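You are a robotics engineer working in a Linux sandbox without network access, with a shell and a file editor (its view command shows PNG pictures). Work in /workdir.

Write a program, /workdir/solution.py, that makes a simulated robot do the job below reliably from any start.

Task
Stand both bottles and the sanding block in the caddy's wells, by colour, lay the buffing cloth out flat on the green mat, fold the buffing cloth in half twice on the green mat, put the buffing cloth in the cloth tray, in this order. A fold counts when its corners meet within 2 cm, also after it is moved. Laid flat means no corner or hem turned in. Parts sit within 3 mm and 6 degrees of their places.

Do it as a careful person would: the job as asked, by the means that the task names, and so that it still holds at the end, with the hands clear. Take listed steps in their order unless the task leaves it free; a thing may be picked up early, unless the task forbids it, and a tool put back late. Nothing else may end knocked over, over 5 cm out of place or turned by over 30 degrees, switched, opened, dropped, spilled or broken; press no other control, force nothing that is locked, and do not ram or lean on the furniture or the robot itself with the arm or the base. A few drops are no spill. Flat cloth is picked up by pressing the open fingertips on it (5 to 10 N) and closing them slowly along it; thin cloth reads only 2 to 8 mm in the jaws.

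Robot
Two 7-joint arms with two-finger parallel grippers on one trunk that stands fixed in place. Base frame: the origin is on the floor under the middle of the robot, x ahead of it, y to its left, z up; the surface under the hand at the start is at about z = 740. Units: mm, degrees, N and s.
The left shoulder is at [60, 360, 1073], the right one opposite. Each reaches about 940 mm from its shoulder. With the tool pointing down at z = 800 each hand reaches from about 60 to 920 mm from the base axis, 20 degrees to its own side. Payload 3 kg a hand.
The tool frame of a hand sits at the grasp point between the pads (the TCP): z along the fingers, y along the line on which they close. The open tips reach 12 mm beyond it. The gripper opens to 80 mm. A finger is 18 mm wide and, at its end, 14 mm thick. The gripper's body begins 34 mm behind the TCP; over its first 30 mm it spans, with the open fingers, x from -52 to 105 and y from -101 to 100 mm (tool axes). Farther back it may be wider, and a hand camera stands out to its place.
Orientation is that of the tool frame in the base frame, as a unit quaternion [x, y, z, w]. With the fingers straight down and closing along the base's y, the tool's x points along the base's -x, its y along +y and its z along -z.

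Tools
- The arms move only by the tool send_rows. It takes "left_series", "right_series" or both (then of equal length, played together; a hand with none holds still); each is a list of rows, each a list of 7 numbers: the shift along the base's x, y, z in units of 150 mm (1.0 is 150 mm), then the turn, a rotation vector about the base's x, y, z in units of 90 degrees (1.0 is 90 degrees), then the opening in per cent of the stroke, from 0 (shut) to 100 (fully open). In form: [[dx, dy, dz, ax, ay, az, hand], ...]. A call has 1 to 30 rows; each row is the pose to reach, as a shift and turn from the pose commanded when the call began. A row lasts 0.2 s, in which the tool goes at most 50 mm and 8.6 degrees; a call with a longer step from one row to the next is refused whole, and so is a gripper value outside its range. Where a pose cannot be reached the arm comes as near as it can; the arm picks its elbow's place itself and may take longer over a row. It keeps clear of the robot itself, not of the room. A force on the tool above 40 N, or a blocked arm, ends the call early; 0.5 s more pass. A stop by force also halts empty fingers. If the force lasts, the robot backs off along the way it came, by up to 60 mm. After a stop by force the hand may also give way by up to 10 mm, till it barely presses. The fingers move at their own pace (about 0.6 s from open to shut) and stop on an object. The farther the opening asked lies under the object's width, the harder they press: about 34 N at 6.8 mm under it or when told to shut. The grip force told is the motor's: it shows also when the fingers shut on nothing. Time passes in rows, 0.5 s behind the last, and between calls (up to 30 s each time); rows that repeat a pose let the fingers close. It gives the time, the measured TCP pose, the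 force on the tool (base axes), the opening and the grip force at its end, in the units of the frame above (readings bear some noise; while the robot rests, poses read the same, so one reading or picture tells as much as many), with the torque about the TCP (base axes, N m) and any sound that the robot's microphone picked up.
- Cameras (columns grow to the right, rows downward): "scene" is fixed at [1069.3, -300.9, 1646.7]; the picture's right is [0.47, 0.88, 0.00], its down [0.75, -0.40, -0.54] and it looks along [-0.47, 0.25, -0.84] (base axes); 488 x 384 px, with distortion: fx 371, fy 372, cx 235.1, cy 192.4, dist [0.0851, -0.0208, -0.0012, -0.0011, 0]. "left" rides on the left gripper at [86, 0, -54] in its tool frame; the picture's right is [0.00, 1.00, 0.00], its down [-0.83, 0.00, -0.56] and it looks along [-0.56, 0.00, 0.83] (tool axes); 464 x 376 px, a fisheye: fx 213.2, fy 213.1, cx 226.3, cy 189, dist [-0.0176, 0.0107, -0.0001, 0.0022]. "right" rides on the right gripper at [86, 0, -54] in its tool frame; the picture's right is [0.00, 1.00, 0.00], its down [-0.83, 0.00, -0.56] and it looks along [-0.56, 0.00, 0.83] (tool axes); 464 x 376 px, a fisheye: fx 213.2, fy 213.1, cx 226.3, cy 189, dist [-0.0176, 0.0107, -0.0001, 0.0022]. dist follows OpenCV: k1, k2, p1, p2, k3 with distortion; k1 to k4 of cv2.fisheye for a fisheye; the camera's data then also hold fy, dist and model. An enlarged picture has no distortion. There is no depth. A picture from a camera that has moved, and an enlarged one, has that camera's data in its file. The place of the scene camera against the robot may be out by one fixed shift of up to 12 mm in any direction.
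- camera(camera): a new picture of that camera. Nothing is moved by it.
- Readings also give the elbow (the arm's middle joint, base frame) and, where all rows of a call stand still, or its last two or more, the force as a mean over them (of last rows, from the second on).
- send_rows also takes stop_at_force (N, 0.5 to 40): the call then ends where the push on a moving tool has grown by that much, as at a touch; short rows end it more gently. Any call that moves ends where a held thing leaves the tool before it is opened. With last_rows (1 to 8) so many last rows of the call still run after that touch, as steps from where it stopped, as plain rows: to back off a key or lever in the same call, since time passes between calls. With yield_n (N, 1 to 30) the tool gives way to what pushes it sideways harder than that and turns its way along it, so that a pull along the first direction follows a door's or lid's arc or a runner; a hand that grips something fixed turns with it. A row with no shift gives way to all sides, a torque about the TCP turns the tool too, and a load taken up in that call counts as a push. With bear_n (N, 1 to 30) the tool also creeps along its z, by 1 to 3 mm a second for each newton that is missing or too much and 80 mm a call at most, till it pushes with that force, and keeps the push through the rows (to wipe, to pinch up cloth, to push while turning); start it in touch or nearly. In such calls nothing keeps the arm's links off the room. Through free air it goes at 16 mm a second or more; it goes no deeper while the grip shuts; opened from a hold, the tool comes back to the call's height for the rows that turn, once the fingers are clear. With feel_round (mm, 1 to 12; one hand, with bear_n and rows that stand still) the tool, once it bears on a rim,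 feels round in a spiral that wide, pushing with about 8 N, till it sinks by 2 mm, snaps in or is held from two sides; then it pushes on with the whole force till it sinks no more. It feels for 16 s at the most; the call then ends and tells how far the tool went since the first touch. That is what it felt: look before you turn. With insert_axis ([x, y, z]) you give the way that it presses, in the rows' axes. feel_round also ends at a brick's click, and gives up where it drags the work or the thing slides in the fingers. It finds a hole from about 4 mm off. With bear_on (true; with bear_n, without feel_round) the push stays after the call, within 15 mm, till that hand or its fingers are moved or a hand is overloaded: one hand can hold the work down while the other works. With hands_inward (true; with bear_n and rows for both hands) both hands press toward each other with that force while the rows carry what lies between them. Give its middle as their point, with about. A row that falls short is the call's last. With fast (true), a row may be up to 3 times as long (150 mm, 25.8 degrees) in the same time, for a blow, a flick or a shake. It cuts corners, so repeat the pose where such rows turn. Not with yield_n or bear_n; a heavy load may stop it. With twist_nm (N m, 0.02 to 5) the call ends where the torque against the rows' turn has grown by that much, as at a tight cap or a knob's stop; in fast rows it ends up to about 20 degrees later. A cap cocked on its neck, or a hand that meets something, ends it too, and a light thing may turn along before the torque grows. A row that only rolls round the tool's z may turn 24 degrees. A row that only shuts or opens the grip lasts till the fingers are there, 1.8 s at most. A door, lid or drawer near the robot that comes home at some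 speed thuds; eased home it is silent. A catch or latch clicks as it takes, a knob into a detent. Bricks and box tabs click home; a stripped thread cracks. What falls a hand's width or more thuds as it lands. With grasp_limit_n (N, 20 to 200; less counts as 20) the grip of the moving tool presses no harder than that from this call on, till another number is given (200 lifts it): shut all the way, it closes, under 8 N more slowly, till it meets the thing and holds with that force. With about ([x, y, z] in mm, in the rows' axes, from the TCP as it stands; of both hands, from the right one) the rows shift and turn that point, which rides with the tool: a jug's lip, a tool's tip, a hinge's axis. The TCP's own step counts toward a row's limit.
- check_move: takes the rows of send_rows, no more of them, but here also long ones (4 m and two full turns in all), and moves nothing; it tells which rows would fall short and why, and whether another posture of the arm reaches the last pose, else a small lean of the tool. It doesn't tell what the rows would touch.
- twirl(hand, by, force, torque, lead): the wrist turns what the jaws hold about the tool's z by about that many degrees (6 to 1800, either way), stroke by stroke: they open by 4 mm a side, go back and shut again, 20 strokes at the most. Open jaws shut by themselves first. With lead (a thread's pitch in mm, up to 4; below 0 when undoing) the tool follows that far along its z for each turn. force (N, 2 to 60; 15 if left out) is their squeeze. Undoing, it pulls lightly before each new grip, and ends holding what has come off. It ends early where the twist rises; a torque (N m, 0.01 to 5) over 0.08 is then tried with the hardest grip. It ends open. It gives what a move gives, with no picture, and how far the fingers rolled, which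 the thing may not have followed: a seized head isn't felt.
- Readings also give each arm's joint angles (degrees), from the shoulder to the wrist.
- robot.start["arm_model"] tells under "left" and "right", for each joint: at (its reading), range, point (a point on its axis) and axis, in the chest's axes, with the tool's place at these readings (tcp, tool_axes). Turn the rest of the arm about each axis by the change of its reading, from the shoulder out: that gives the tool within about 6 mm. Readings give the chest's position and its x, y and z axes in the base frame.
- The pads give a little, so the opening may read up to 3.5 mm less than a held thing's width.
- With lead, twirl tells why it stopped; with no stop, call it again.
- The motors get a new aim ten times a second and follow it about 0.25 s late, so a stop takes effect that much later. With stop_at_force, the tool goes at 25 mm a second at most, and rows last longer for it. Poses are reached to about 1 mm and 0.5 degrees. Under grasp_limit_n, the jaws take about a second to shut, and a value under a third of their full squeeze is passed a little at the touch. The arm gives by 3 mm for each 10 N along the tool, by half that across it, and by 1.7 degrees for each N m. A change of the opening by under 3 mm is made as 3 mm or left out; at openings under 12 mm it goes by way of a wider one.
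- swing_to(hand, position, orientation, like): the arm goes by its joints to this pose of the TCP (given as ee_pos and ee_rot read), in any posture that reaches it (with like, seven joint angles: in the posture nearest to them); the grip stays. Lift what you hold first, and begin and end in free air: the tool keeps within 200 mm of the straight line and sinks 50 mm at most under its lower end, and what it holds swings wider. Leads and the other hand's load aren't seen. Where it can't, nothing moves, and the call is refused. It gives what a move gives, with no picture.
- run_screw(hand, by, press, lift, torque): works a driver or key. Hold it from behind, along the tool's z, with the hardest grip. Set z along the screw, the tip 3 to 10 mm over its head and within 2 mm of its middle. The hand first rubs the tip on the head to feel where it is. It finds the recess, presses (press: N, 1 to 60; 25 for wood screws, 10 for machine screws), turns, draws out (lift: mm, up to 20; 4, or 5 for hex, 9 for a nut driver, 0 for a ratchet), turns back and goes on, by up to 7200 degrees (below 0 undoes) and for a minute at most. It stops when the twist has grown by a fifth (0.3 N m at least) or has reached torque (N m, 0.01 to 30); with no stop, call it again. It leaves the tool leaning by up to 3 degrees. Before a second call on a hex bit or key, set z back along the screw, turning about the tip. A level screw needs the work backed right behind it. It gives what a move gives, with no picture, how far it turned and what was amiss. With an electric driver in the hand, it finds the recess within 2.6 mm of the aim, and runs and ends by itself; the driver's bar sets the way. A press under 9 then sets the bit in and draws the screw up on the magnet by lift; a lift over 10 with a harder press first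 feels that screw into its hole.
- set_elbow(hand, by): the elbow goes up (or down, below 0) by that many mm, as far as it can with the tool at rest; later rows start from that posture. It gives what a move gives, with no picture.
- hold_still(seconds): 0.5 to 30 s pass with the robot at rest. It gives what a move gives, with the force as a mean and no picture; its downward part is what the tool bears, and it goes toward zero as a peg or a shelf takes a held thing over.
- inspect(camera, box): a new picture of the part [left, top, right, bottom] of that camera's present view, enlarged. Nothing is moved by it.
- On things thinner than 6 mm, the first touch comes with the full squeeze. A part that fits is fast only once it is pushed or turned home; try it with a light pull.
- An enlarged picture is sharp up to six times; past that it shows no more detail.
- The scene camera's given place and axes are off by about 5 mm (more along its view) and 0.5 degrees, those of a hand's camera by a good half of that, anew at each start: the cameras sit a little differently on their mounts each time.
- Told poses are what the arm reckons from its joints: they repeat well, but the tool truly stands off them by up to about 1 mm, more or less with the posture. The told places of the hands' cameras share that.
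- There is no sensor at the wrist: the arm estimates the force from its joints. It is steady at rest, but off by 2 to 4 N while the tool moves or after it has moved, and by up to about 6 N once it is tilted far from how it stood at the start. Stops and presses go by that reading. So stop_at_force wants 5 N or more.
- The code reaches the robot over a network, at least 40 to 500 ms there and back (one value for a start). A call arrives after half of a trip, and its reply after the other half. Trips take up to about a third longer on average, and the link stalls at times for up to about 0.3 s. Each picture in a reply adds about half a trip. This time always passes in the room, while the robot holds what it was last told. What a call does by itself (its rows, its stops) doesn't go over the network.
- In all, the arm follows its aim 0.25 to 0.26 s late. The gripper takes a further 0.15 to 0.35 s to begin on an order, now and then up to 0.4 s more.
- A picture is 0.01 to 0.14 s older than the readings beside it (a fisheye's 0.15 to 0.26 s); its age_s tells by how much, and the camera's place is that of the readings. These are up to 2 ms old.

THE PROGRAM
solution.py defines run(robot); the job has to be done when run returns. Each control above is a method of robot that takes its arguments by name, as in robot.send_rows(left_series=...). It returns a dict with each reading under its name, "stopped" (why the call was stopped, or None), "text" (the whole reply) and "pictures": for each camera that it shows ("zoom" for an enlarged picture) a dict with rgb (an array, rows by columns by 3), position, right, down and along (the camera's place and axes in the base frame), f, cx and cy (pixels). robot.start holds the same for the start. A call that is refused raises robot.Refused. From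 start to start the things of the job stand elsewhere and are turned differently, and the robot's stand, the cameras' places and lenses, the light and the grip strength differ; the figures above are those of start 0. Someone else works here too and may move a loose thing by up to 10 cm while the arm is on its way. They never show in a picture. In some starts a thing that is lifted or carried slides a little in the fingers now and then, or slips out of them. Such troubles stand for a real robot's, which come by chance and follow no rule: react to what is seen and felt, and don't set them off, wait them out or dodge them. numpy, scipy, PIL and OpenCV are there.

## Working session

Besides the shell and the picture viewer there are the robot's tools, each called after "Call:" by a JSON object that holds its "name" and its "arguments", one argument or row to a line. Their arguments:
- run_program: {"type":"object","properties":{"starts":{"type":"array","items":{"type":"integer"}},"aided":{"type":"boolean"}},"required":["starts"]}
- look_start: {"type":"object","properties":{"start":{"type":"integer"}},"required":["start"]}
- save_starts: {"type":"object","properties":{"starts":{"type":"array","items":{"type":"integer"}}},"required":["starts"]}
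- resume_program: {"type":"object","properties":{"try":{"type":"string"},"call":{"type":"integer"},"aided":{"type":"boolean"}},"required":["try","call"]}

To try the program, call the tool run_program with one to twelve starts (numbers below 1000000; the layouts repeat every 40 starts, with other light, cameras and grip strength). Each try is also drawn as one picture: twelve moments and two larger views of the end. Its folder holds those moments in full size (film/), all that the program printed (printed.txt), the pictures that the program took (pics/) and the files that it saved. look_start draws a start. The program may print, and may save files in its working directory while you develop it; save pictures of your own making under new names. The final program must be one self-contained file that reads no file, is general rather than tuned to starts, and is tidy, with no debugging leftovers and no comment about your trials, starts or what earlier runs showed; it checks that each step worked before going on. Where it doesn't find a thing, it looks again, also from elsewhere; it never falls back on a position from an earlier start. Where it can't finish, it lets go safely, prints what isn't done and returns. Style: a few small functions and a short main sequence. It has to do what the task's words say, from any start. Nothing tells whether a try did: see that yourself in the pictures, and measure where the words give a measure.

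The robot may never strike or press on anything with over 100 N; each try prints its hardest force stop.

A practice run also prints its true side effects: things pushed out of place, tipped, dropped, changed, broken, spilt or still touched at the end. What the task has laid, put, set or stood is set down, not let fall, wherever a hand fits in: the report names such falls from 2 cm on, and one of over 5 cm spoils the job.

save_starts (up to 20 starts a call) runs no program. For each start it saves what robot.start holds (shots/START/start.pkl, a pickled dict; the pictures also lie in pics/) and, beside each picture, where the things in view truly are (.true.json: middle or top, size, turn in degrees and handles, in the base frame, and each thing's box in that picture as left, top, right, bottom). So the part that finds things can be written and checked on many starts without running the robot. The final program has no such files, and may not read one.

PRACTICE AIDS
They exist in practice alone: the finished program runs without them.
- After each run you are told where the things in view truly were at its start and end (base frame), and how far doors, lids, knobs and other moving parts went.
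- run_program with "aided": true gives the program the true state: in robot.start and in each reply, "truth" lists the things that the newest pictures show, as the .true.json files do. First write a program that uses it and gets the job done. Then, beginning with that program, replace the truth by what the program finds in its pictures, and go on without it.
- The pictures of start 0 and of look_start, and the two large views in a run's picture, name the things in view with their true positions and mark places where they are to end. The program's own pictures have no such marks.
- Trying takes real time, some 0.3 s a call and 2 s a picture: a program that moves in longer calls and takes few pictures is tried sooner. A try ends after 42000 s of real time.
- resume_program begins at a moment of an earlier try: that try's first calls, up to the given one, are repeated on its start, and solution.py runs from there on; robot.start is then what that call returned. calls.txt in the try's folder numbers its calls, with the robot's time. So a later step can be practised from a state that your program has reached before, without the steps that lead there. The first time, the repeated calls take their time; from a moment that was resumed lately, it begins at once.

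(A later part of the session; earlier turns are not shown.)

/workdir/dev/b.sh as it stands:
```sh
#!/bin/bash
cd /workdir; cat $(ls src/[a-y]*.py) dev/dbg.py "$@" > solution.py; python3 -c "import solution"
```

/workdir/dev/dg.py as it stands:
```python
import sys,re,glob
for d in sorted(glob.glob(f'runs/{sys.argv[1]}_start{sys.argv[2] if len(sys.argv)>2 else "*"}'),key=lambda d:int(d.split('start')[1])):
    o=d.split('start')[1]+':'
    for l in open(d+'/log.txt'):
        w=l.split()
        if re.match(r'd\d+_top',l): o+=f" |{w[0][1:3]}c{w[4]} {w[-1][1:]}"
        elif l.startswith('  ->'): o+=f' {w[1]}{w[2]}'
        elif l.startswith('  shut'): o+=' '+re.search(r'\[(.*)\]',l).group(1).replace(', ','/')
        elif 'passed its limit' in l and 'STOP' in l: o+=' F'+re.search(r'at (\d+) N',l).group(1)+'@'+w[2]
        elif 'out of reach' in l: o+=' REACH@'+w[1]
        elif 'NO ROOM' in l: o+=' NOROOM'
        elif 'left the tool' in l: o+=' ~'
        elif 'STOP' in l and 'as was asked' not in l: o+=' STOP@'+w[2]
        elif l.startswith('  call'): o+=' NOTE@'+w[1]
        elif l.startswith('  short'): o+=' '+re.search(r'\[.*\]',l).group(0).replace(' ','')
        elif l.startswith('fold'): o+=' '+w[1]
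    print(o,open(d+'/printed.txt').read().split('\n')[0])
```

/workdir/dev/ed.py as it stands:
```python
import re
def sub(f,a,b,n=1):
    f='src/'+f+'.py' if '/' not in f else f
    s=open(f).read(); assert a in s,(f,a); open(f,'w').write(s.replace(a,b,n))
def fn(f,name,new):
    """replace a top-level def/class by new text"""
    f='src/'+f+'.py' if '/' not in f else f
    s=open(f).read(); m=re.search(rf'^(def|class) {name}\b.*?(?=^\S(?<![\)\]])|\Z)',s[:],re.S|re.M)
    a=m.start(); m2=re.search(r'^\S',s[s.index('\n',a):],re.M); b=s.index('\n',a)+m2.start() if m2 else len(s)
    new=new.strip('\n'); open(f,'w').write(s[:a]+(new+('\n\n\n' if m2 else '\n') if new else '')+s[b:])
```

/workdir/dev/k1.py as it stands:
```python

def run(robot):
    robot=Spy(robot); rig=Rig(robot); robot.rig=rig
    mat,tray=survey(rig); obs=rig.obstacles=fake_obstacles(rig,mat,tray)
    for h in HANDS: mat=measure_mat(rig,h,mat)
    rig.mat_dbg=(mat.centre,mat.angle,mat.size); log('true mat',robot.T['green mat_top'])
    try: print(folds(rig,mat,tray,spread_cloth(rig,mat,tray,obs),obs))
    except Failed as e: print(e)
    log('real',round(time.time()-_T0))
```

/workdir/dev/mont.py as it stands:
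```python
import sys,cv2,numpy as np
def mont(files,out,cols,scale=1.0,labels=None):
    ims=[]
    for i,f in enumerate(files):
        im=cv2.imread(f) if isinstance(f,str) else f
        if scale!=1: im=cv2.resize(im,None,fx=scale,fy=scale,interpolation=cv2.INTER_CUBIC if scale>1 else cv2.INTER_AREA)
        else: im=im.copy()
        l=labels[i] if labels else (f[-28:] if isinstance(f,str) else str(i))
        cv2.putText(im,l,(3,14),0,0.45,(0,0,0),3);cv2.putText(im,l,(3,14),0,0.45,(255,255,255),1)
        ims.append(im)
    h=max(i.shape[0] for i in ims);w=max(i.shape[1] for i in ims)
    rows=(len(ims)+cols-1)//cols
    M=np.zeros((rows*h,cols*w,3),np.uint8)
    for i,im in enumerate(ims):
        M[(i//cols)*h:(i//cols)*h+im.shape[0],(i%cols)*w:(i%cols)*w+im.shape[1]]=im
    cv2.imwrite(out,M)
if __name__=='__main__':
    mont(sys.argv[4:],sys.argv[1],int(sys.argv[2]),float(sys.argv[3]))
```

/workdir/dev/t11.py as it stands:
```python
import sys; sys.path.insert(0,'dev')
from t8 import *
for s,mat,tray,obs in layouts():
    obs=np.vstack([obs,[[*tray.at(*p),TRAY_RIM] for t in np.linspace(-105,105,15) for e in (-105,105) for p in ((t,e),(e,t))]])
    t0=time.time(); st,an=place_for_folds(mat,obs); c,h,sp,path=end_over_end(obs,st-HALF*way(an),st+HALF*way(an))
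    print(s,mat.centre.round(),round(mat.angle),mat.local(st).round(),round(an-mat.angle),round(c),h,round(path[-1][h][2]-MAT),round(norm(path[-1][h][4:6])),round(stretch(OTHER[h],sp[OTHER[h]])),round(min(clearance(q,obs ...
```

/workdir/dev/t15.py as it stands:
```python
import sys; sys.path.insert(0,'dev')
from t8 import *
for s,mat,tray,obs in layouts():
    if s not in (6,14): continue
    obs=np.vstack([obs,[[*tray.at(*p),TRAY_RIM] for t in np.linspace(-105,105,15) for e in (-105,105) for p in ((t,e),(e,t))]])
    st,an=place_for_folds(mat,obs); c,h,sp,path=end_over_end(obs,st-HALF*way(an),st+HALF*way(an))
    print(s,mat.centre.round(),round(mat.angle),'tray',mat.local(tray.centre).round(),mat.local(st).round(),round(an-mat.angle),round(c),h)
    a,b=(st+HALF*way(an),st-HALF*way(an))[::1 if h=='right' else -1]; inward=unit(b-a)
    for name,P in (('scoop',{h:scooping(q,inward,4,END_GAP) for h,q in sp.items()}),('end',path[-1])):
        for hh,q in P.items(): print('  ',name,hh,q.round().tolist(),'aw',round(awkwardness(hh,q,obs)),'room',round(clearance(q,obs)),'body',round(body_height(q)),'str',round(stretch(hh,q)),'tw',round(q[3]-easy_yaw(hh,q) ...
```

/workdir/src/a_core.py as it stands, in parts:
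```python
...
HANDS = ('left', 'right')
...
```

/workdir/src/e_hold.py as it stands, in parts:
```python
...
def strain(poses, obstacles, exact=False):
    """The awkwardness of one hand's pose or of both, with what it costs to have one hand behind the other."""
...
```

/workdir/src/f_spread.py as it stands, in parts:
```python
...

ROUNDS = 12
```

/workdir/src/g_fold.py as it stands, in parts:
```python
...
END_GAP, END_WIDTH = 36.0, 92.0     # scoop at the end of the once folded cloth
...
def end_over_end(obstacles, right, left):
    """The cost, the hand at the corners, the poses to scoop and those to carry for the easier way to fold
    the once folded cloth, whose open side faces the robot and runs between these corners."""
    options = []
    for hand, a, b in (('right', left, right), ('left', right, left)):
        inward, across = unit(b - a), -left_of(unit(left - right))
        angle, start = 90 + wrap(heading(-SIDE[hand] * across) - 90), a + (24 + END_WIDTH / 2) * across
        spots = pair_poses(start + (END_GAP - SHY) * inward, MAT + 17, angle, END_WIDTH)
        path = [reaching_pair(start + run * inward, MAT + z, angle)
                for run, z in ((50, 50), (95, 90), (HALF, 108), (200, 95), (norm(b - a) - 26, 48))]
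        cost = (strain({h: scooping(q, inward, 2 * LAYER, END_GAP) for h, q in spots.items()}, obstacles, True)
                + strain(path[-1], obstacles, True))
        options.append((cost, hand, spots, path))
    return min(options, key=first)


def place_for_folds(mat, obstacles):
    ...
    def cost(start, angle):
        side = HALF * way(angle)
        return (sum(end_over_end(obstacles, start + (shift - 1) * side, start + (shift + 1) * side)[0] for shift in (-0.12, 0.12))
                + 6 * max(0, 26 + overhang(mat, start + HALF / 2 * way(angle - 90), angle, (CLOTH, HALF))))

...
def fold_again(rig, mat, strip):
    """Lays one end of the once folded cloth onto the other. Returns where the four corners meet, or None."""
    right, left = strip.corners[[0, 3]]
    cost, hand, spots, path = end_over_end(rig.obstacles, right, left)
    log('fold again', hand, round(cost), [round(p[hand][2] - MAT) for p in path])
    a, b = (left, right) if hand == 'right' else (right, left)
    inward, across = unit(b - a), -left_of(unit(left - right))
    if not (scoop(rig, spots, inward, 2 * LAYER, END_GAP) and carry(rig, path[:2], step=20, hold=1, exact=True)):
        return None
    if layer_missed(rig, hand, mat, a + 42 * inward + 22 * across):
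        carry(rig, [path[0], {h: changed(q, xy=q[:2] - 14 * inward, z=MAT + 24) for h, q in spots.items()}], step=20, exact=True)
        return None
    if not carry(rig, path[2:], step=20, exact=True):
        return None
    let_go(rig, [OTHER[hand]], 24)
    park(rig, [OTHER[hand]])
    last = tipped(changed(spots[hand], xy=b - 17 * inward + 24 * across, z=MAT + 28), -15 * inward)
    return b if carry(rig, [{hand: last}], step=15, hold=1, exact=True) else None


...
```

```bash
cd /workdir && python3 - <<'EOF'
import sys; sys.path.insert(0,'dev')
from ed import *
sub('g_fold',"""    for hand, a, b in (('right', left, right), ('left', right, left)):""","""    for hand, (a, b) in itertools.product(HANDS, ((left, right), (right, left))):""")
sub('g_fold',"options.append((cost, hand, spots, path))","options.append((cost, hand, spots, path, a, b))")
sub('g_fold',"cost, hand, spots, path = end_over_end(rig.obstacles, right, left)","cost, hand, spots, path, a, b = end_over_end(rig.obstacles, right, left)")
sub('g_fold',"    a, b = (left, right) if hand == 'right' else (right, left)\n","")
EOF
sed -i 's/c,h,sp,path=end/c,h,sp,path,a,b=end/; s/^    a,b=(st+HALF.*; inward/    inward/' dev/t15.py dev/t11.py
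dev/b.sh dev/q.py dev/k1.py; python3 dev/t15.py; python3 dev/t11.py
```

```text
6 [ 748. -235.] -14 tray [  33. -366.] [-164.  -15.] 90 347 left
   scoop left [641.0, -86.0, 759.0, -13.0, 20.0, -10.0, 36.0] aw 18 room 23 body 23 str 594 tw 69 wb 10
   scoop right [730.0, -108.0, 759.0, 165.0, -22.0, 1.0, 36.0] aw 211 room 23 body 23 str 713 tw 99 wb 84
   end left [579.0, -334.0, 790.0, -14.0, 45.0, -11.0, 0.0] aw 24 room 9 body 9 str 702 tw 84 wb 15
   end right [668.0, -356.0, 790.0, 166.0, 2.0, -0.0, 0.0] aw 2 room 60 body 84 str 519 tw 121 wb 28
14 [709. 166.] -9 tray [ 57. 348.] [-133.  -30.] 102 519 right
   scoop left [696.0, 29.0, 759.0, -176.0, -22.0, 3.0, 36.0] aw 272 room 14 body 23 str 716 tw -104 wb 86
   scoop right [604.0, 25.0, 759.0, 2.0, 22.0, 6.0, 36.0] aw 32 room 23 body 23 str 533 tw -78 wb 3
   end left [683.0, 285.0, 790.0, -177.0, -20.0, -1.0, 0.0] aw 3 room 51 body 60 str 617 tw -125 wb 64
   end right [591.0, 280.0, 790.0, 3.0, 24.0, 1.0, 0.0] aw 6 room 52 body 52 str 701 tw -92 wb 40
0 [609. -15.] 0 [-164.   15.] 90 88 left 48 22 553 56 0.5
1 [676.  40.] 0 [-148.  -30.] 96 159 right 48 32 607 36 0.8
2 [634.  75.] 2 [-133.  -15.] 102 74 right 48 22 544 51 0.7
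3 [650. -18.] 3 [-133.   -0.] 78 115 left 48 26 583 48 0.6
4 [695. -17.] -4 [-148.  -15.] 84 168 left 48 34 608 32 1.0
5 [686.  50.] -4 [-133.    0.] 102 173 right 48 30 612 40 1.0
6 [ 748. -235.] -14 [-164.  -15.] 90 347 left 48 46 695 9 2.2
7 [705.  66.] 6 [-148.    0.] 96 142 right 48 32 605 36 1.3
8 [728. 127.] 10 [-148.  -30.] 96 162 right 48 38 616 24 1.8
9 [695. 104.] 8 [-148.  -30.] 96 116 right 48 30 593 40 1.3
10 [627.  96.] -3 [-133.  -15.] 102 72 right 48 22 545 51 0.8
11 [698. 151.] -2 [-133.  -30.] 102 134 right 48 24 605 37 1.6
12 [680.   2.] 2 [-148.  -15.] 84 193 left 48 32 615 36 0.8
13 [638.  34.] -2 [-133.  -15.] 102 84 right 48 22 568 51 0.6
14 [709. 166.] -9 [-133.  -30.] 102 519 right 48 24 700 51 1.9
15 [724.  32.] 8 [-148.   15.] 96 195 right 48 42 621 16 1.5
16 [739. 107.] 11 [-164.  -15.] 90 203 right 48 38 629 24 1.9
17 [ 688. -132.] -5 [-133.    0.] 78 78 left 48 22 576 34 1.3
18 [653.  34.] 7 [-164.   15.] 90 90 right 48 22 561 50 0.6
19 [613.  19.] -1 [-148.   -0.] 96 76 right 48 22 548 52 0.5
```

```bash
cd /workdir && python3 - <<'EOF'
import sys; sys.path.insert(0,'dev')
from ed import *
sub('g_fold',"""    for hand, (a, b) in itertools.product(HANDS, ((left, right), (right, left))):""","""    for hand, (a, b), tilt in itertools.product(HANDS, ((left, right), (right, left)), (0, 7)):""")
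sub('g_fold',"MAT + 17, angle, END_WIDTH)","MAT + 17, angle, END_WIDTH, tilt * across)")
sub('g_fold',"+ strain(path[-1], obstacles, True))","+ strain(path[-1], obstacles, True) + tilt)")
EOF
dev/b.sh dev/q.py dev/k1.py; python3 dev/t15.py; python3 dev/t11.py
```

```text
6 [ 748. -235.] -14 tray [  33. -366.] [-164.  -15.] 90 178 left
   scoop left [641.0, -86.0, 759.0, -13.0, 27.0, -11.0, 36.0] aw 48 room 9 body 9 str 583 tw 70 wb 0
   scoop right [730.0, -108.0, 758.0, 165.0, -16.0, -1.0, 36.0] aw 5 room 31 body 37 str 691 tw 100 wb 70
   end left [579.0, -334.0, 790.0, -14.0, 45.0, -11.0, 0.0] aw 24 room 9 body 9 str 702 tw 84 wb 15
   end right [668.0, -356.0, 790.0, 166.0, 2.0, -0.0, 0.0] aw 2 room 60 body 84 str 519 tw 121 wb 28
14 [709. 166.] -9 tray [ 57. 348.] [-133.  -30.] 102 295 right
   scoop left [696.0, 29.0, 758.0, -176.0, -15.0, 4.0, 36.0] aw 12 room 13 body 37 str 693 tw -104 wb 71
   scoop right [604.0, 25.0, 759.0, 2.0, 29.0, 6.0, 36.0] aw 61 room 9 body 9 str 524 tw -78 wb -6
   end left [683.0, 285.0, 790.0, -177.0, -20.0, -1.0, 0.0] aw 3 room 51 body 60 str 617 tw -125 wb 64
   end right [591.0, 280.0, 790.0, 3.0, 24.0, 1.0, 0.0] aw 6 room 52 body 52 str 701 tw -92 wb 40
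0 [609. -15.] 0 [-164.   15.] 90 88 left 48 22 553 56 1.0
1 [676.  40.] 0 [-148.   -0.] 96 280 right 48 26 574 48 1.6
2 [634.  75.] 2 [-133.  -15.] 102 74 right 48 22 544 51 1.3
3 [650. -18.] 3 [-133.   -0.] 78 115 left 48 26 583 48 1.1
4 [695. -17.] -4 [-148.  -15.] 84 168 left 48 34 608 32 1.8
5 [686.  50.] -4 [-133.    0.] 102 173 right 48 30 612 40 1.8
6 [ 748. -235.] -14 [-164.  -15.] 90 178 left 48 46 672 9 4.0
7 [705.  66.] 6 [-148.    0.] 96 142 right 48 32 605 36 2.3
8 [728. 127.] 10 [-148.  -30.] 96 162 right 48 38 616 24 3.4
9 [695. 104.] 8 [-148.   -0.] 96 231 right 48 24 559 52 2.5
10 [627.  96.] -3 [-133.  -15.] 102 72 right 48 22 545 51 1.5
11 [698. 151.] -2 [-133.  -30.] 102 134 right 48 24 605 37 3.0
12 [680.   2.] 2 [-148.  -15.] 84 193 left 48 32 615 36 1.5
13 [638.  34.] -2 [-133.  -15.] 102 84 right 48 22 568 51 1.2
14 [709. 166.] -9 [-133.  -30.] 102 295 right 48 24 676 51 3.5
15 [724.  32.] 8 [-148.   15.] 96 195 right 48 42 621 16 2.6
16 [739. 107.] 11 [-164.  -15.] 90 203 right 48 38 629 24 3.5
17 [ 688. -132.] -5 [-133.    0.] 78 78 left 48 22 576 34 2.5
18 [653.  34.] 7 [-164.   15.] 90 90 right 48 22 561 50 1.2
19 [613.  19.] -1 [-148.   -0.] 96 76 right 48 22 548 52 1.0
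```

```bash
cd /workdir && python3 - <<'EOF'
import sys; sys.path.insert(0,'dev')
from ed import *
sub('g_fold',"for shift in (-0.12, 0.12))","for shift in (-0.12, 0, 0.12))")
sub('g_fold',"+ 6 * max(0, 26 + overhang","+ 9 * max(0, 26 + overhang")
sub('f_spread',"ROUNDS = 12","ROUNDS = 14")
EOF
dev/b.sh dev/q.py dev/k1.py; python3 -c "import solution"
```

```text
(no output)
```

Call:
{"name": "run_program", "arguments": {
  "starts": [5,6,7,8,9,14,15,16],
  "aided": true
}}

```text
start 5: the program ran to its end; ended at 347 s after 130 calls; force stops 0; side effects: none; picture: runs/090_start5/film.png
truly, at the start (base frame, mm): polish bottle middle [763.0, -383.0, 790.0], turned -50.0 degrees; sealant bottle middle [537.0, -292.0, 786.0], turned -34.0 degrees; sanding block middle [659.0, -336.0, 763.0], turned -30.0 degrees; buffing cloth middle [646.0, 117.0, 762.0], its own corners [[696.0, 48.0, 743.0], [738.0, 115.0, 757.0], [568.0, 120.0, 743.0], [608.0, 59.0, 754.0]], 24% lying open; green mat top [686.0, 50.0, 742.0], turned 86.0 degrees; cloth tray top [773.0, 383.0, 744.0], turned 80.0 degrees; right lamp cluster middle [518.0, -525.0, 804.0], turned 86.0 degrees; red plug middle [621.0, -462.0, 746.0], turned 86.0 degrees; cloth tray middle [773.0, 383.0, 752.0], turned 80.0 degrees; polishing caddy middle [736.0, -225.0, 754.0], turned 176.0 degrees; red plug middle [617.0, -512.0, 746.0], turned 86.0 degrees
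truly, at the end (base frame, mm): polish bottle middle [763.0, -383.0, 790.0], turned -50.0 degrees; sealant bottle middle [537.0, -292.0, 786.0], turned -34.0 degrees; sanding block middle [659.0, -336.0, 763.0], turned -30.0 degrees; buffing cloth middle [631.0, 68.0, 749.0], its own corners [[539.0, 167.0, 743.0], [573.0, 16.0, 743.0], [599.0, -80.0, 743.0], [542.0, 198.0, 754.0]], 42% lying open; green mat top [686.0, 50.0, 742.0], turned 86.0 degrees; cloth tray top [773.0, 383.0, 744.0], turned 80.0 degrees; right lamp cluster middle [518.0, -525.0, 804.0], turned 86.0 degrees; polishing caddy middle [736.0, -225.0, 754.0], turned 176.0 degrees; wiring chart middle [339.0, -717.0, 930.0], turned 86.0 degrees
('no strip', [])

start 6: the program ran to its end; ended at 640 s after 238 calls; force stops 1, the hardest at 45 N; side effects: none; picture: runs/090_start6/film.png
truly, at the start (base frame, mm): polish bottle middle [523.0, 111.0, 790.0], turned 143.0 degrees; sealant bottle middle [874.0, 12.0, 786.0], turned 113.0 degrees; sanding block middle [604.0, 213.0, 763.0], turned -174.0 degrees; buffing cloth middle [796.0, -281.0, 759.0], its own corners [[747.0, -244.0, 743.0], [695.0, -300.0, 768.0], [840.0, -295.0, 743.0], [838.0, -186.0, 743.0]], 27% lying open; green mat top [748.0, -235.0, 742.0], turned -104.0 degrees; cloth tray top [692.0, -598.0, 744.0], turned -119.0 degrees; polishing caddy middle [744.0, 44.0, 754.0], turned -14.0 degrees; red test lead middle [787.0, 311.0, 742.0]; red plug middle [897.0, 259.0, 746.0], turned -104.0 degrees
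truly, at the end (base frame, mm): polish bottle middle [523.0, 111.0, 790.0], turned 143.0 degrees; sealant bottle middle [874.0, 12.0, 786.0], turned 113.0 degrees; sanding block middle [604.0, 213.0, 763.0], turned -174.0 degrees; buffing cloth middle [735.0, -252.0, 751.0], its own corners [[759.0, -370.0, 743.0], [807.0, -175.0, 745.0], [665.0, -68.0, 743.0], [578.0, -350.0, 743.0]], 66% lying open; green mat top [748.0, -235.0, 742.0], turned -104.0 degrees; cloth tray top [692.0, -598.0, 744.0], turned -119.0 degrees; polishing caddy middle [744.0, 44.0, 754.0], turned -14.0 degrees
('no strip', [])

start 7: the program ran to its end; ended at 674 s after 283 calls; force stops 1, the hardest at 40 N; side effects: none; picture: runs/090_start7/film.png
truly, at the start (base frame, mm): polish bottle middle [906.0, -379.0, 790.0], turned 58.0 degrees; sealant bottle middle [674.0, -315.0, 786.0], turned 119.0 degrees; sanding block middle [645.0, -244.0, 763.0], turned -7.0 degrees; buffing cloth middle [686.0, 74.0, 761.0], its own corners [[751.0, 57.0, 743.0], [772.0, 139.0, 759.0], [653.0, 61.0, 759.0], [629.0, -25.0, 752.0]], 23% lying open; green mat top [705.0, 66.0, 742.0], turned 96.0 degrees; cloth tray top [700.0, 440.0, 744.0], turned 76.0 degrees; wiring chart middle [498.0, -750.0, 930.0], turned 96.0 degrees; cloth tray middle [700.0, 440.0, 752.0], turned 76.0 degrees; right lamp cluster middle [640.0, -529.0, 804.0], turned 96.0 degrees; breakout box middle [653.0, -734.0, 786.0], turned 96.0 degrees
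truly, at the end (base frame, mm): polish bottle middle [906.0, -379.0, 790.0], turned 58.0 degrees; sealant bottle middle [674.0, -315.0, 786.0], turned 119.0 degrees; sanding block middle [645.0, -244.0, 763.0], turned -7.0 degrees; buffing cloth middle [705.0, 420.0, 757.0], its own corners [[794.0, 458.0, 745.0], [788.0, 460.0, 751.0], [587.0, 376.0, 768.0], [776.0, 487.0, 773.0]], 29% lying open; green mat top [705.0, 66.0, 742.0], turned 96.0 degrees; cloth tray top [700.0, 440.0, 744.0], turned 76.0 degrees; cloth tray middle [700.0, 440.0, 752.0], turned 76.0 degrees; wiring chart middle [498.0, -750.0, 930.0], turned 96.0 degrees; right lamp cluster middle [640.0, -529.0, 804.0], turned 96.0 degrees
('stowed', [[15, 27], [21, 29], [21, 33], (116, 116), (223, 224)])

start 8: the program ran to its end; ended at 634 s after 239 calls; force stops 0; side effects: none; picture: runs/090_start8/film.png
truly, at the start (base frame, mm): polish bottle middle [382.0, 305.0, 790.0], turned 10.0 degrees; sealant bottle middle [747.0, 486.0, 786.0], turned 31.0 degrees; sanding block middle [571.0, 453.0, 763.0], turned -23.0 degrees; buffing cloth middle [795.0, 211.0, 761.0], its own corners [[737.0, 230.0, 743.0], [708.0, 159.0, 754.0], [852.0, 227.0, 746.0], [837.0, 322.0, 754.0]], 24% lying open; green mat top [728.0, 127.0, 742.0], turned -80.0 degrees; cloth tray top [667.0, -244.0, 744.0], turned -74.0 degrees; polishing caddy middle [614.0, 381.0, 754.0], turned 10.0 degrees; red test lead middle [548.0, 644.0, 742.0]; red plug middle [670.0, 639.0, 746.0], turned -80.0 degrees
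truly, at the end (base frame, mm): polish bottle middle [382.0, 305.0, 790.0], turned 10.0 degrees; sealant bottle middle [747.0, 486.0, 786.0], turned 31.0 degrees; sanding block middle [571.0, 453.0, 763.0], turned -23.0 degrees; buffing cloth middle [621.0, 119.0, 751.0], its own corners [[798.0, 234.0, 760.0], [558.0, 101.0, 748.0], [446.0, 57.0, 744.0], [561.0, 114.0, 768.0]], 35% lying open; green mat top [728.0, 127.0, 742.0], turned -80.0 degrees; cloth tray top [667.0, -244.0, 744.0], turned -74.0 degrees; polishing caddy middle [614.0, 381.0, 754.0], turned 10.0 degrees; red plug middle [670.0, 639.0, 746.0], turned -80.0 degrees
the cloth does not lie flat

start 9: the program ran to its end; ended at 465 s after 179 calls; force stops 1, the hardest at 46 N; side effects: none; picture: runs/090_start9/film.png
truly, at the start (base frame, mm): polish bottle middle [442.0, 392.0, 790.0], turned 20.0 degrees; sealant bottle middle [742.0, 475.0, 786.0], turned -79.0 degrees; sanding block middle [531.0, 466.0, 763.0], turned 99.0 degrees; buffing cloth middle [697.0, 166.0, 764.0], its own corners [[642.0, 178.0, 743.0], [634.0, 95.0, 753.0], [737.0, 210.0, 743.0], [690.0, 285.0, 751.0]], 21% lying open; green mat top [695.0, 104.0, 742.0], turned -82.0 degrees; cloth tray top [690.0, -249.0, 744.0], turned -79.0 degrees; blue test lead middle [515.0, 725.0, 742.0]; red test lead middle [529.0, 626.0, 742.0]; cloth tray middle [690.0, -249.0, 752.0], turned -79.0 degrees; blue plug middle [629.0, 766.0, 746.0], turned -82.0 degrees; green plug middle [622.0, 816.0, 746.0], turned -82.0 degrees; blue plug middle [636.0, 717.0, 746.0], turned -82.0 degrees
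truly, at the end (base frame, mm): polish bottle middle [442.0, 392.0, 790.0], turned 20.0 degrees; sealant bottle middle [742.0, 475.0, 786.0], turned -79.0 degrees; sanding block middle [531.0, 466.0, 763.0], turned 99.0 degrees; buffing cloth middle [674.0, -251.0, 754.0], its own corners [[764.0, -308.0, 745.0], [532.0, -221.0, 757.0], [770.0, -304.0, 758.0], [753.0, -300.0, 749.0]], 33% lying open; green mat top [695.0, 104.0, 742.0], turned -82.0 degrees; cloth tray top [690.0, -249.0, 744.0], turned -79.0 degrees; cloth tray middle [690.0, -249.0, 752.0], turned -79.0 degrees
('stowed', [[15, 4], [15, 19], (197, 197), (252, 252)])

start 14: the program ran to its end; ended at 412 s after 171 calls; force stops 0; side effects: none; picture: runs/090_start14/film.png
truly, at the start (base frame, mm): polish bottle middle [871.0, -199.0, 790.0], turned -47.0 degrees; sealant bottle middle [648.0, -206.0, 786.0], turned 137.0 degrees; sanding block middle [717.0, -303.0, 763.0], turned -109.0 degrees; buffing cloth middle [632.0, 199.0, 761.0], its own corners [[674.0, 166.0, 743.0], [711.0, 243.0, 762.0], [582.0, 173.0, 743.0], [610.0, 106.0, 743.0]], 22% lying open; green mat top [709.0, 166.0, 742.0], turned 81.0 degrees; cloth tray top [820.0, 501.0, 744.0], turned 94.0 degrees; red plug middle [605.0, -339.0, 746.0], turned 81.0 degrees; right lamp cluster middle [498.0, -394.0, 804.0], turned 81.0 degrees; red plug middle [598.0, -388.0, 746.0], turned 81.0 degrees; red test lead middle [719.0, -382.0, 742.0]; polishing caddy middle [738.0, -111.0, 754.0], turned 171.0 degrees; blue plug middle [590.0, -438.0, 746.0], turned 81.0 degrees; blue test lead middle [704.0, -481.0, 742.0]; blue plug middle [583.0, -487.0, 746.0], turned 81.0 degrees; green plug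 middle [575.0, -537.0, 746.0], turned 81.0 degrees; breakout box middle [458.0, -595.0, 786.0], turned 81.0 degrees
truly, at the end (base frame, mm): polish bottle middle [871.0, -199.0, 790.0], turned -47.0 degrees; sealant bottle middle [648.0, -206.0, 786.0], turned 137.0 degrees; sanding block middle [717.0, -303.0, 763.0], turned -109.0 degrees; buffing cloth middle [664.0, 269.0, 750.0], its own corners [[590.0, 267.0, 761.0], [689.0, 206.0, 767.0], [585.0, 315.0, 743.0], [587.0, 316.0, 747.0]], 21% lying open; green mat top [709.0, 166.0, 742.0], turned 81.0 degrees; cloth tray top [820.0, 501.0, 744.0], turned 94.0 degrees; wiring chart middle [305.0, -572.0, 930.0], turned 81.0 degrees; right lamp cluster middle [498.0, -394.0, 804.0], turned 81.0 degrees; polishing caddy middle [738.0, -111.0, 754.0], turned 171.0 degrees; breakout box middle [458.0, -595.0, 786.0], turned 81.0 degrees
('no strip', [[14, 33]])

start 15: the program ran to its end; ended at 356 s after 134 calls; force stops 0; side effects: none; picture: runs/090_start15/film.png
truly, at the start (base frame, mm): polish bottle middle [963.0, -307.0, 790.0], turned 12.0 degrees; sealant bottle middle [617.0, -353.0, 786.0], turned -155.0 degrees; sanding block middle [695.0, -257.0, 763.0], turned -53.0 degrees; buffing cloth middle [751.0, 13.0, 763.0], its own corners [[817.0, -12.0, 743.0], [830.0, 68.0, 770.0], [699.0, -29.0, 749.0], [746.0, -82.0, 745.0]], 22% lying open; green mat top [724.0, 32.0, 742.0], turned 98.0 degrees; cloth tray top [680.0, 388.0, 744.0], turned 114.0 degrees; cloth tray middle [680.0, 388.0, 752.0], turned 114.0 degrees; right lamp cluster middle [679.0, -565.0, 804.0], turned 98.0 degrees; red plug middle [767.0, -482.0, 746.0], turned 98.0 degrees; polishing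 caddy middle [830.0, -226.0, 754.0], turned -172.0 degrees; red plug middle [773.0, -532.0, 746.0], turned 98.0 degrees
truly, at the end (base frame, mm): polish bottle middle [963.0, -307.0, 790.0], turned 12.0 degrees; sealant bottle middle [617.0, -353.0, 786.0], turned -155.0 degrees; sanding block middle [695.0, -257.0, 763.0], turned -53.0 degrees; buffing cloth middle [648.0, -47.0, 748.0], its own corners [[569.0, -116.0, 743.0], [594.0, -115.0, 743.0], [612.0, -110.0, 743.0], [671.0, 17.0, 764.0]], 27% lying open; green mat top [724.0, 32.0, 742.0], turned 98.0 degrees; cloth tray top [680.0, 388.0, 744.0], turned 114.0 degrees; polishing caddy middle [830.0, -226.0, 754.0], turned -172.0 degrees
('no square', [[10, 13], (169, 170), (168, 169)])

start 16: the program ran to its end; ended at 683 s after 239 calls; force stops 0; side effects: none; picture: runs/090_start16/film.png
truly, at the start (base frame, mm): polish bottle middle [577.0, 442.0, 790.0], turned 43.0 degrees; sealant bottle middle [776.0, 553.0, 786.0], turned -138.0 degrees; sanding block middle [706.0, 540.0, 763.0], turned -161.0 degrees; buffing cloth middle [726.0, 51.0, 761.0], its own corners [[687.0, 90.0, 743.0], [637.0, 21.0, 757.0], [748.0, 90.0, 748.0], [761.0, 142.0, 745.0]], 20% lying open; green mat top [739.0, 107.0, 742.0], turned -79.0 degrees; cloth tray top [715.0, -262.0, 744.0], turned -65.0 degrees; blue test lead middle [530.0, 719.0, 742.0]; red test lead middle [549.0, 621.0, 742.0]
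truly, at the end (base frame, mm): polish bottle middle [577.0, 442.0, 790.0], turned 43.0 degrees; sealant bottle middle [776.0, 553.0, 786.0], turned -138.0 degrees; sanding block middle [706.0, 540.0, 763.0], turned -161.0 degrees; buffing cloth middle [645.0, 109.0, 754.0], its own corners [[471.0, 29.0, 756.0], [652.0, 78.0, 768.0], [806.0, 225.0, 769.0], [636.0, 54.0, 772.0]], 43% lying open; green mat top [739.0, 107.0, 742.0], turned -79.0 degrees; cloth tray top [715.0, -262.0, 744.0], turned -65.0 degrees; polishing caddy middle [620.0, 359.0, 754.0], turned 11.0 degrees; red plug middle [670.0, 618.0, 746.0], turned -79.0 degrees
the cloth does not lie flat
```

```bash
cd /workdir; python3 dev/dg.py 090; ls runs/090_start5 | tr '\n' ' '; cat dev/vz.py
```

```text
5: |01c24 .24 tip. 4.6 |02c36 .37 slant278w118 3.0/4.1 |03c56 .59 SQUARE69w198 2.4/3.2 |04c73 .96 turn9w205 2.7/2.7 |05c90 .95 SQUARE71w217 1.9/4.3 |06c107 .96 once 1.9/3.2 |11c130 .42 ('no strip', [])
6: |01c21 .27 tip. 4.3 |02c33 .41 slant258w88 2.4/2.2 |03c52 .58 SQUARE47w199 2.4/2.4 |04c70 .92 turn106w213 2.4/2.4 |05c88 .98 SQUARE50w214 REACH@91 REACH@92 |06c98 .98 slant50w204 2.4/2.4 |07c116 .98 SQUARE53w211 REACH@118 REACH@119 |08c125 .98 turn223w210 REACH@127 REACH@128 |09c134 .98 tip. 1.9 |10c148 .46 slant271w185 2.2/2.9 |11c165 .39 SQUARE65w204 2.4/2.4 |12c182 .85 turn118w208 3.1/2.4 |13c201 .95 SQUARE61w203 F45@209 2.4/2.4 |14c218 .93 once 2.4/3.6 REACH@229 |15c238 .66 ('no strip', [])
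7: |01c24 .23 tip. 2.2 |02c36 .42 slant289w177 7.1/4.0 |03c53 .68 tip. 3.4 |04c65 .45 tip. 3.1 |05c79 .53 tip. 11.2 |06c91 .42 tip. 3.1 |07c103 .37 tip. 2.8 |08c115 .41 tip. F40@120 3.4 |09c128 .43 slant317w133 2.2/7.1 |10c145 .69 SQUARE30w211 1.9/10.8 |11c164 .96 turn100w204 2.2/3.4 |12c181 .99 once 2.8/2.8 |17c203 .49 [[-14,4,-3],[-12,24,5]] again 2.8/11.5 |19c223 .5 [[-19,7,-4],[24,14,7]] again 2.5/3.1 |21c243 .48 [[-19,7,-4],[30,10,11]] again 3.1/2.5 |23c266 .26 [(12,-26,0),(24,-8,0),(-73,35,20),(37,0,15)] 4.3 |25c283 .29 ('stowed', [[15, 27], [21, 29], [21, 33], (116, 116), (223, 224)])
8: |01c23 .24 tip. 2.0 |02c35 .43 slant286w92 3.6/2.3 |03c51 .4 tip. 2.3 |04c63 .63 slant225w121 2.3/2.2 |05c81 .69 SQUARE44w200 ~ 2.3/2.2 |06c100 .95 turn76w212 2.3/2.3 |07c118 .95 SQUARE104w190 2.3/2.3 |08c135 .94 slant96w215 2.6/2.5 |09c151 .95 SQUARE121w201 2.3/2.0 |10c170 .97 turn112w209 2.3/2.0 |11c189 .96 SQUARE43w207 2.3/2.3 |12c205 .92 tip. 2.0 |13c217 .46 tip. ~ 3.4 |14c229 .4 tip. 1.7 the cloth does not lie flat
9: |01c24 .21 tip. 2.0 |02c36 .36 tip. 1.7 |03c48 .4 tip. 2.2 |04c60 .47 slant301w172 2.1/2.9 |05c81 .93 SQUARE82w203 1.6/2.0 |06c97 .97 once F46@106 2.3/9.4 |11c120 .49 [[0,-15,1],[1,4,-1]] again 0.0/2.0 |12c137 .47 [[0,-15,1],[11,15,0]] again 2.3/1.7 |14c161 .26 [(46,-28,0),(-117,82,6),(39,-35,6),(33,-19,1)] 4.0 |16c179 .33 ('stowed', [[15, 4], [15, 19], (197, 197), (252, 252)])
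14: |01c22 .22 tip. ~ 3.1 |02c36 .4 slant234w87 3.1/2.2 |03c54 .53 slant166w202 2.5/1.4 |04c72 .86 slant130w227 2.2/2.5 |05c90 .98 slant96w243 2.5/2.5 |06c110 .0 SQUARE2w212 2.5/2.5 |07c126 .97 once 2.5/2.5 |12c149 .46 [[-12,6,-4],[-10,17,-26]] again 3.1/8.1 REACH@165 |14c171 .21 ('no strip', [[14, 33]])
15: |01c23 .22 tip. ~ 8.8 |02c38 .4 slant267w155 ~ 3.2/2.4 |03c56 .7 SQUARE48w198 2.8/2.8 |04c76 .97 once 3.2/3.2 |09c98 .49 [[-6,-8,0],[-12,5,-1]] again 2.0/3.2 |11c121 .24 [(21,-34,39),(36,-25,0),(43,-14,0),(-100,74,21)] 4.0 |13c134 .27 [(29,-47,0),(31,-22,0),(29,-3,0),(-89,72,21)] ('no square', [[10, 13], (169, 170), (168, 169)])
16: |01c24 .2 tip. 3.5 |02c36 .39 tip. 7.8 |03c48 .43 tip. 4.1 |04c60 .38 slant305w116 2.4/2.7 |05c77 .58 SQUARE54w201 2.4/2.4 |06c95 .93 turn106w215 4.3/3.8 |07c113 .98 SQUARE18w208 2.7/2.7 |08c129 .95 slant75w212 5.1/3.2 |09c146 .97 SQUARE25w203 2.7/2.7 |10c164 .97 turn116w208 2.4/3.8 |11c182 .89 SQUARE102w213 ~ 2.7/2.7 |12c199 .87 tip. 3.0 |13c211 .39 slant316w102 7.0/3.0 |14c229 .37 tip. ~ 1.9 the cloth does not lie flat
calls.txt d01_top.pkl d02_top.pkl d03_top.pkl d04_top.pkl d05_top.pkl d06_top.pkl d07_near.png d08_near.png d09_near.png d10_near.png d11_top.pkl film film.png log.txt pics printed.txt solution.py import sys,pickle,glob,os;sys.path.insert(0,'dev')
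from mont import mont
for _f in 'a_core b_see d_clothsee'.split(): exec(open(f'src/{_f}.py').read())
ims=[];L=[];H=int(os.environ.get('HALF',185));N=int(os.environ.get('N',480))
for f in sys.argv[1:]:
    if f.endswith('png'):
        im=cv2.imread(f); ims.append(cv2.resize(im,None,fx=N/max(im.shape),fy=N/max(im.shape))); L.append(f[14:-4]); continue
    cam,t,c,m=pickle.load(open(f,'rb'))[:4]
    v=ClothView(Plan(cam,c,260,744),Rect(*m)); p=Plan(cam,v.centre,H,744,2*H/N)
    g=p.rgb[:,:,1].astype(float); mk=cloth_mask(p,Rect(*m)); med=np.median(g[mk]); im=p.rgb[:,:,::-1].copy()
    e=np.clip((cv2.GaussianBlur(g,(0,0),1)/med-1)*330+150,0,255).astype(np.uint8); im[mk]=e[mk][:,None]
    for k in (t['own_corners'] if t else []):
        k=np.array(k); kk=cam['position']+(k-cam['position'])*(744-cam['position'][2])/(k[2]-cam['position'][2])
        o=tuple(((kk[:2]-p.origin)/p.grain).astype(int).tolist()); cv2.circle(im,o,3,(255,0,255),1); cv2.putText(im,f'{k[2]-743:.0f}',(o[0]+6,o[1]+4),0,0.4,(0,0,255),1)
    ims.append(im); L.append(f[5:8]+f[14:-4])
mont(ims,'dev/m1.png',int(os.environ.get('COLS',4)),1,L)
```

```bash
cd /workdir && R=runs/090_start; COLS=6 N=300 HALF=200 python3 dev/vz.py ${R}5/d{06,07,08,09,10,11}* ${R}7/d{12,13,14,15,16,17}* ${R}14/d{07,08,09,10,11,12}* ${R}15/d{04,05,06,07,08,09}*; grep -A14 'fold once' ${R}5/log.txt | cut -c1-200
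```

```text
fold once [-133.    0.] 102
  pressed [(0.3, 8.1, 0.32), (0.1, 7.4, -0.16)]
  shut [1.9, 3.2] call 116
d07_near call 119 [1.9, 3.0] [[539, 167, 743], [576, 15, 755], [689, -61, 834], [660, 215, 827]]
d08_near call 120 [1.9, 3.0] [[539, 167, 743], [576, 15, 755], [689, -61, 834], [660, 215, 827]]
  corners [540. 171.] [588. -45.] [11.  4.]
d09_near call 122 [1.9, 3.0] [[539, 166, 743], [575, 14, 754], [645, -61, 820], [590, 213, 812]]
d10_near call 123 [1.9, 3.0] [[539, 166, 743], [575, 14, 754], [645, -61, 820], [590, 213, 812]]
  corners [538. 169.] [594. -46.] [ 2. -1.]
settle left [40.8, 36.8, -19.0, 68.2, 10.3, 88.7, -4.9] -> [27.6, 35.4, 0.6, 68.6, -0.1, 88.1, 0.3] 1.6 None
d11_top t 346.3 call 130 [79.9, 79.9] [[539, 167, 743], [573, 16, 743], [599, -80, 743], [542, 198, 754]] 0.42
  quad [[589, -90], [710, -14], [691, 211], [531, 202]] [147. 261.] 14.8 9.7
real 656
```

View /workdir/dev/m1.png

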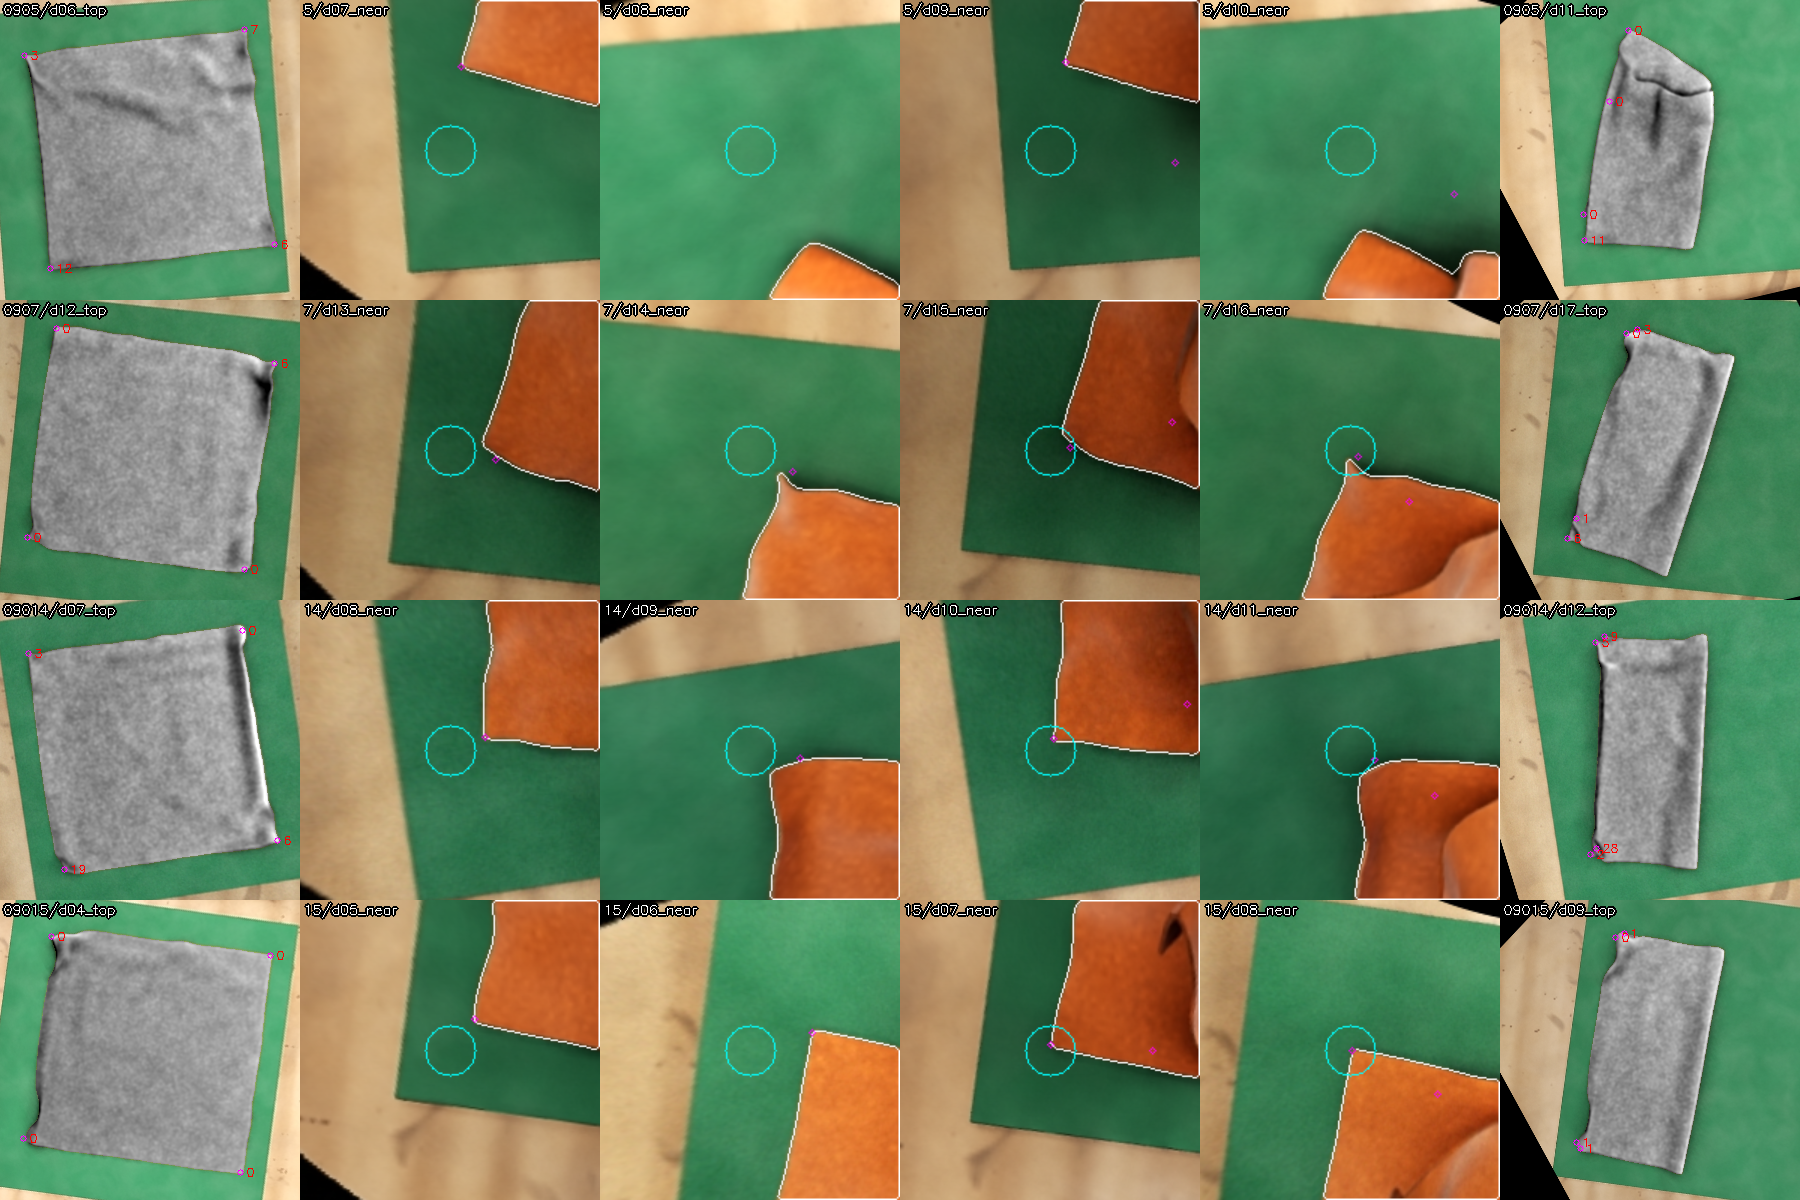

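```bash
cd /workdir && R=runs/090_start; COLS=6 N=300 HALF=170 python3 dev/vz.py ${R}7/d{18,19,20,21,22,23}* ${R}9/d{11,12,13,14}* ${R}14/d{13,14}* ${R}15/d{09,10,11,12,13}*; for s in 7 9 14 15; do grep -A3 'fold again' ${R}$s/log.txt | cut -c1-200; done
```

```text
fold again right 157 [50, 90, 108, 95, 48]
settle left [22.8, -35.6, -24.3, 131.7, -14.0, 81.4, 4.8] -> [-9.7, -31.8, 0.6, 132.2, 0.4, 79.4, -9.3] 2.5 None
  pressed [(0.1, 5.6, 0.08), (-0.9, 6.8, -0.1)]
  shut [2.8, 11.5] call 213
--
fold again right 155 [50, 90, 108, 95, 48]
settle left [26.0, -36.3, -26.7, 131.4, -15.4, 82.2, 5.7] -> [-9.8, -31.6, 0.6, 132.1, 0.5, 79.7, -9.5] 1.8 None
  pressed [(0.4, 7.4, -0.0), (-1.0, 8.5, -0.11)]
  shut [2.5, 3.1] call 233
--
fold again right 161 [50, 90, 108, 95, 48]
settle left [25.4, -36.0, -26.3, 131.5, -15.0, 81.8, 5.8] -> [-9.8, -31.6, 0.5, 132.0, 0.6, 79.7, -9.5] 2.6 None
  pressed [(0.1, 5.3, 0.13), (-0.9, 6.4, 0.01)]
  shut [3.1, 2.5] call 253
fold again right 136 [50, 90, 108, 95, 48]
  pressed [(1.3, 7.9, 0.29), (0.2, 7.3, -0.21)]
  shut [0.0, 2.0] call 129
settle left [43.1, 35.1, -26.9, 73.0, 13.8, 87.2, -7.3] -> [24.0, 32.6, 0.3, 73.3, -0.1, 86.3, 0.0] 1.9 None
--
fold again right 122 [50, 90, 108, 95, 48]
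  pressed [(0.3, 6.7, 0.22), (0.2, 6.6, -0.1)]
  shut [2.3, 1.7] call 146
d13_near call 148 [2.3, 1.4] [[632, -78, 745], [579, 197, 745], [556, 89, 814], [632, -63, 744]]
fold again right 367 [50, 90, 108, 95, 48]
  pressed [(-0.3, 6.7, -0.45), (0.2, 6.4, 0.24)]
  shut [3.1, 8.1] call 158
d13_near call 160 [3.1, 8.4] [[593, 114, 841], [648, 80, 745], [585, 314, 746], [598, 299, 768]]
fold again right 238 [50, 90, 108, 95, 48]
settle left [23.3, -35.4, -24.6, 131.7, -14.2, 81.4, 5.1] -> [-9.5, -31.8, 0.4, 132.2, 0.2, 79.5, -9.2] 2.8 None
  pressed [(1.6, 9.4, 0.25), (-0.6, 6.3, -0.22)]
  shut [2.0, 3.2] call 108
```

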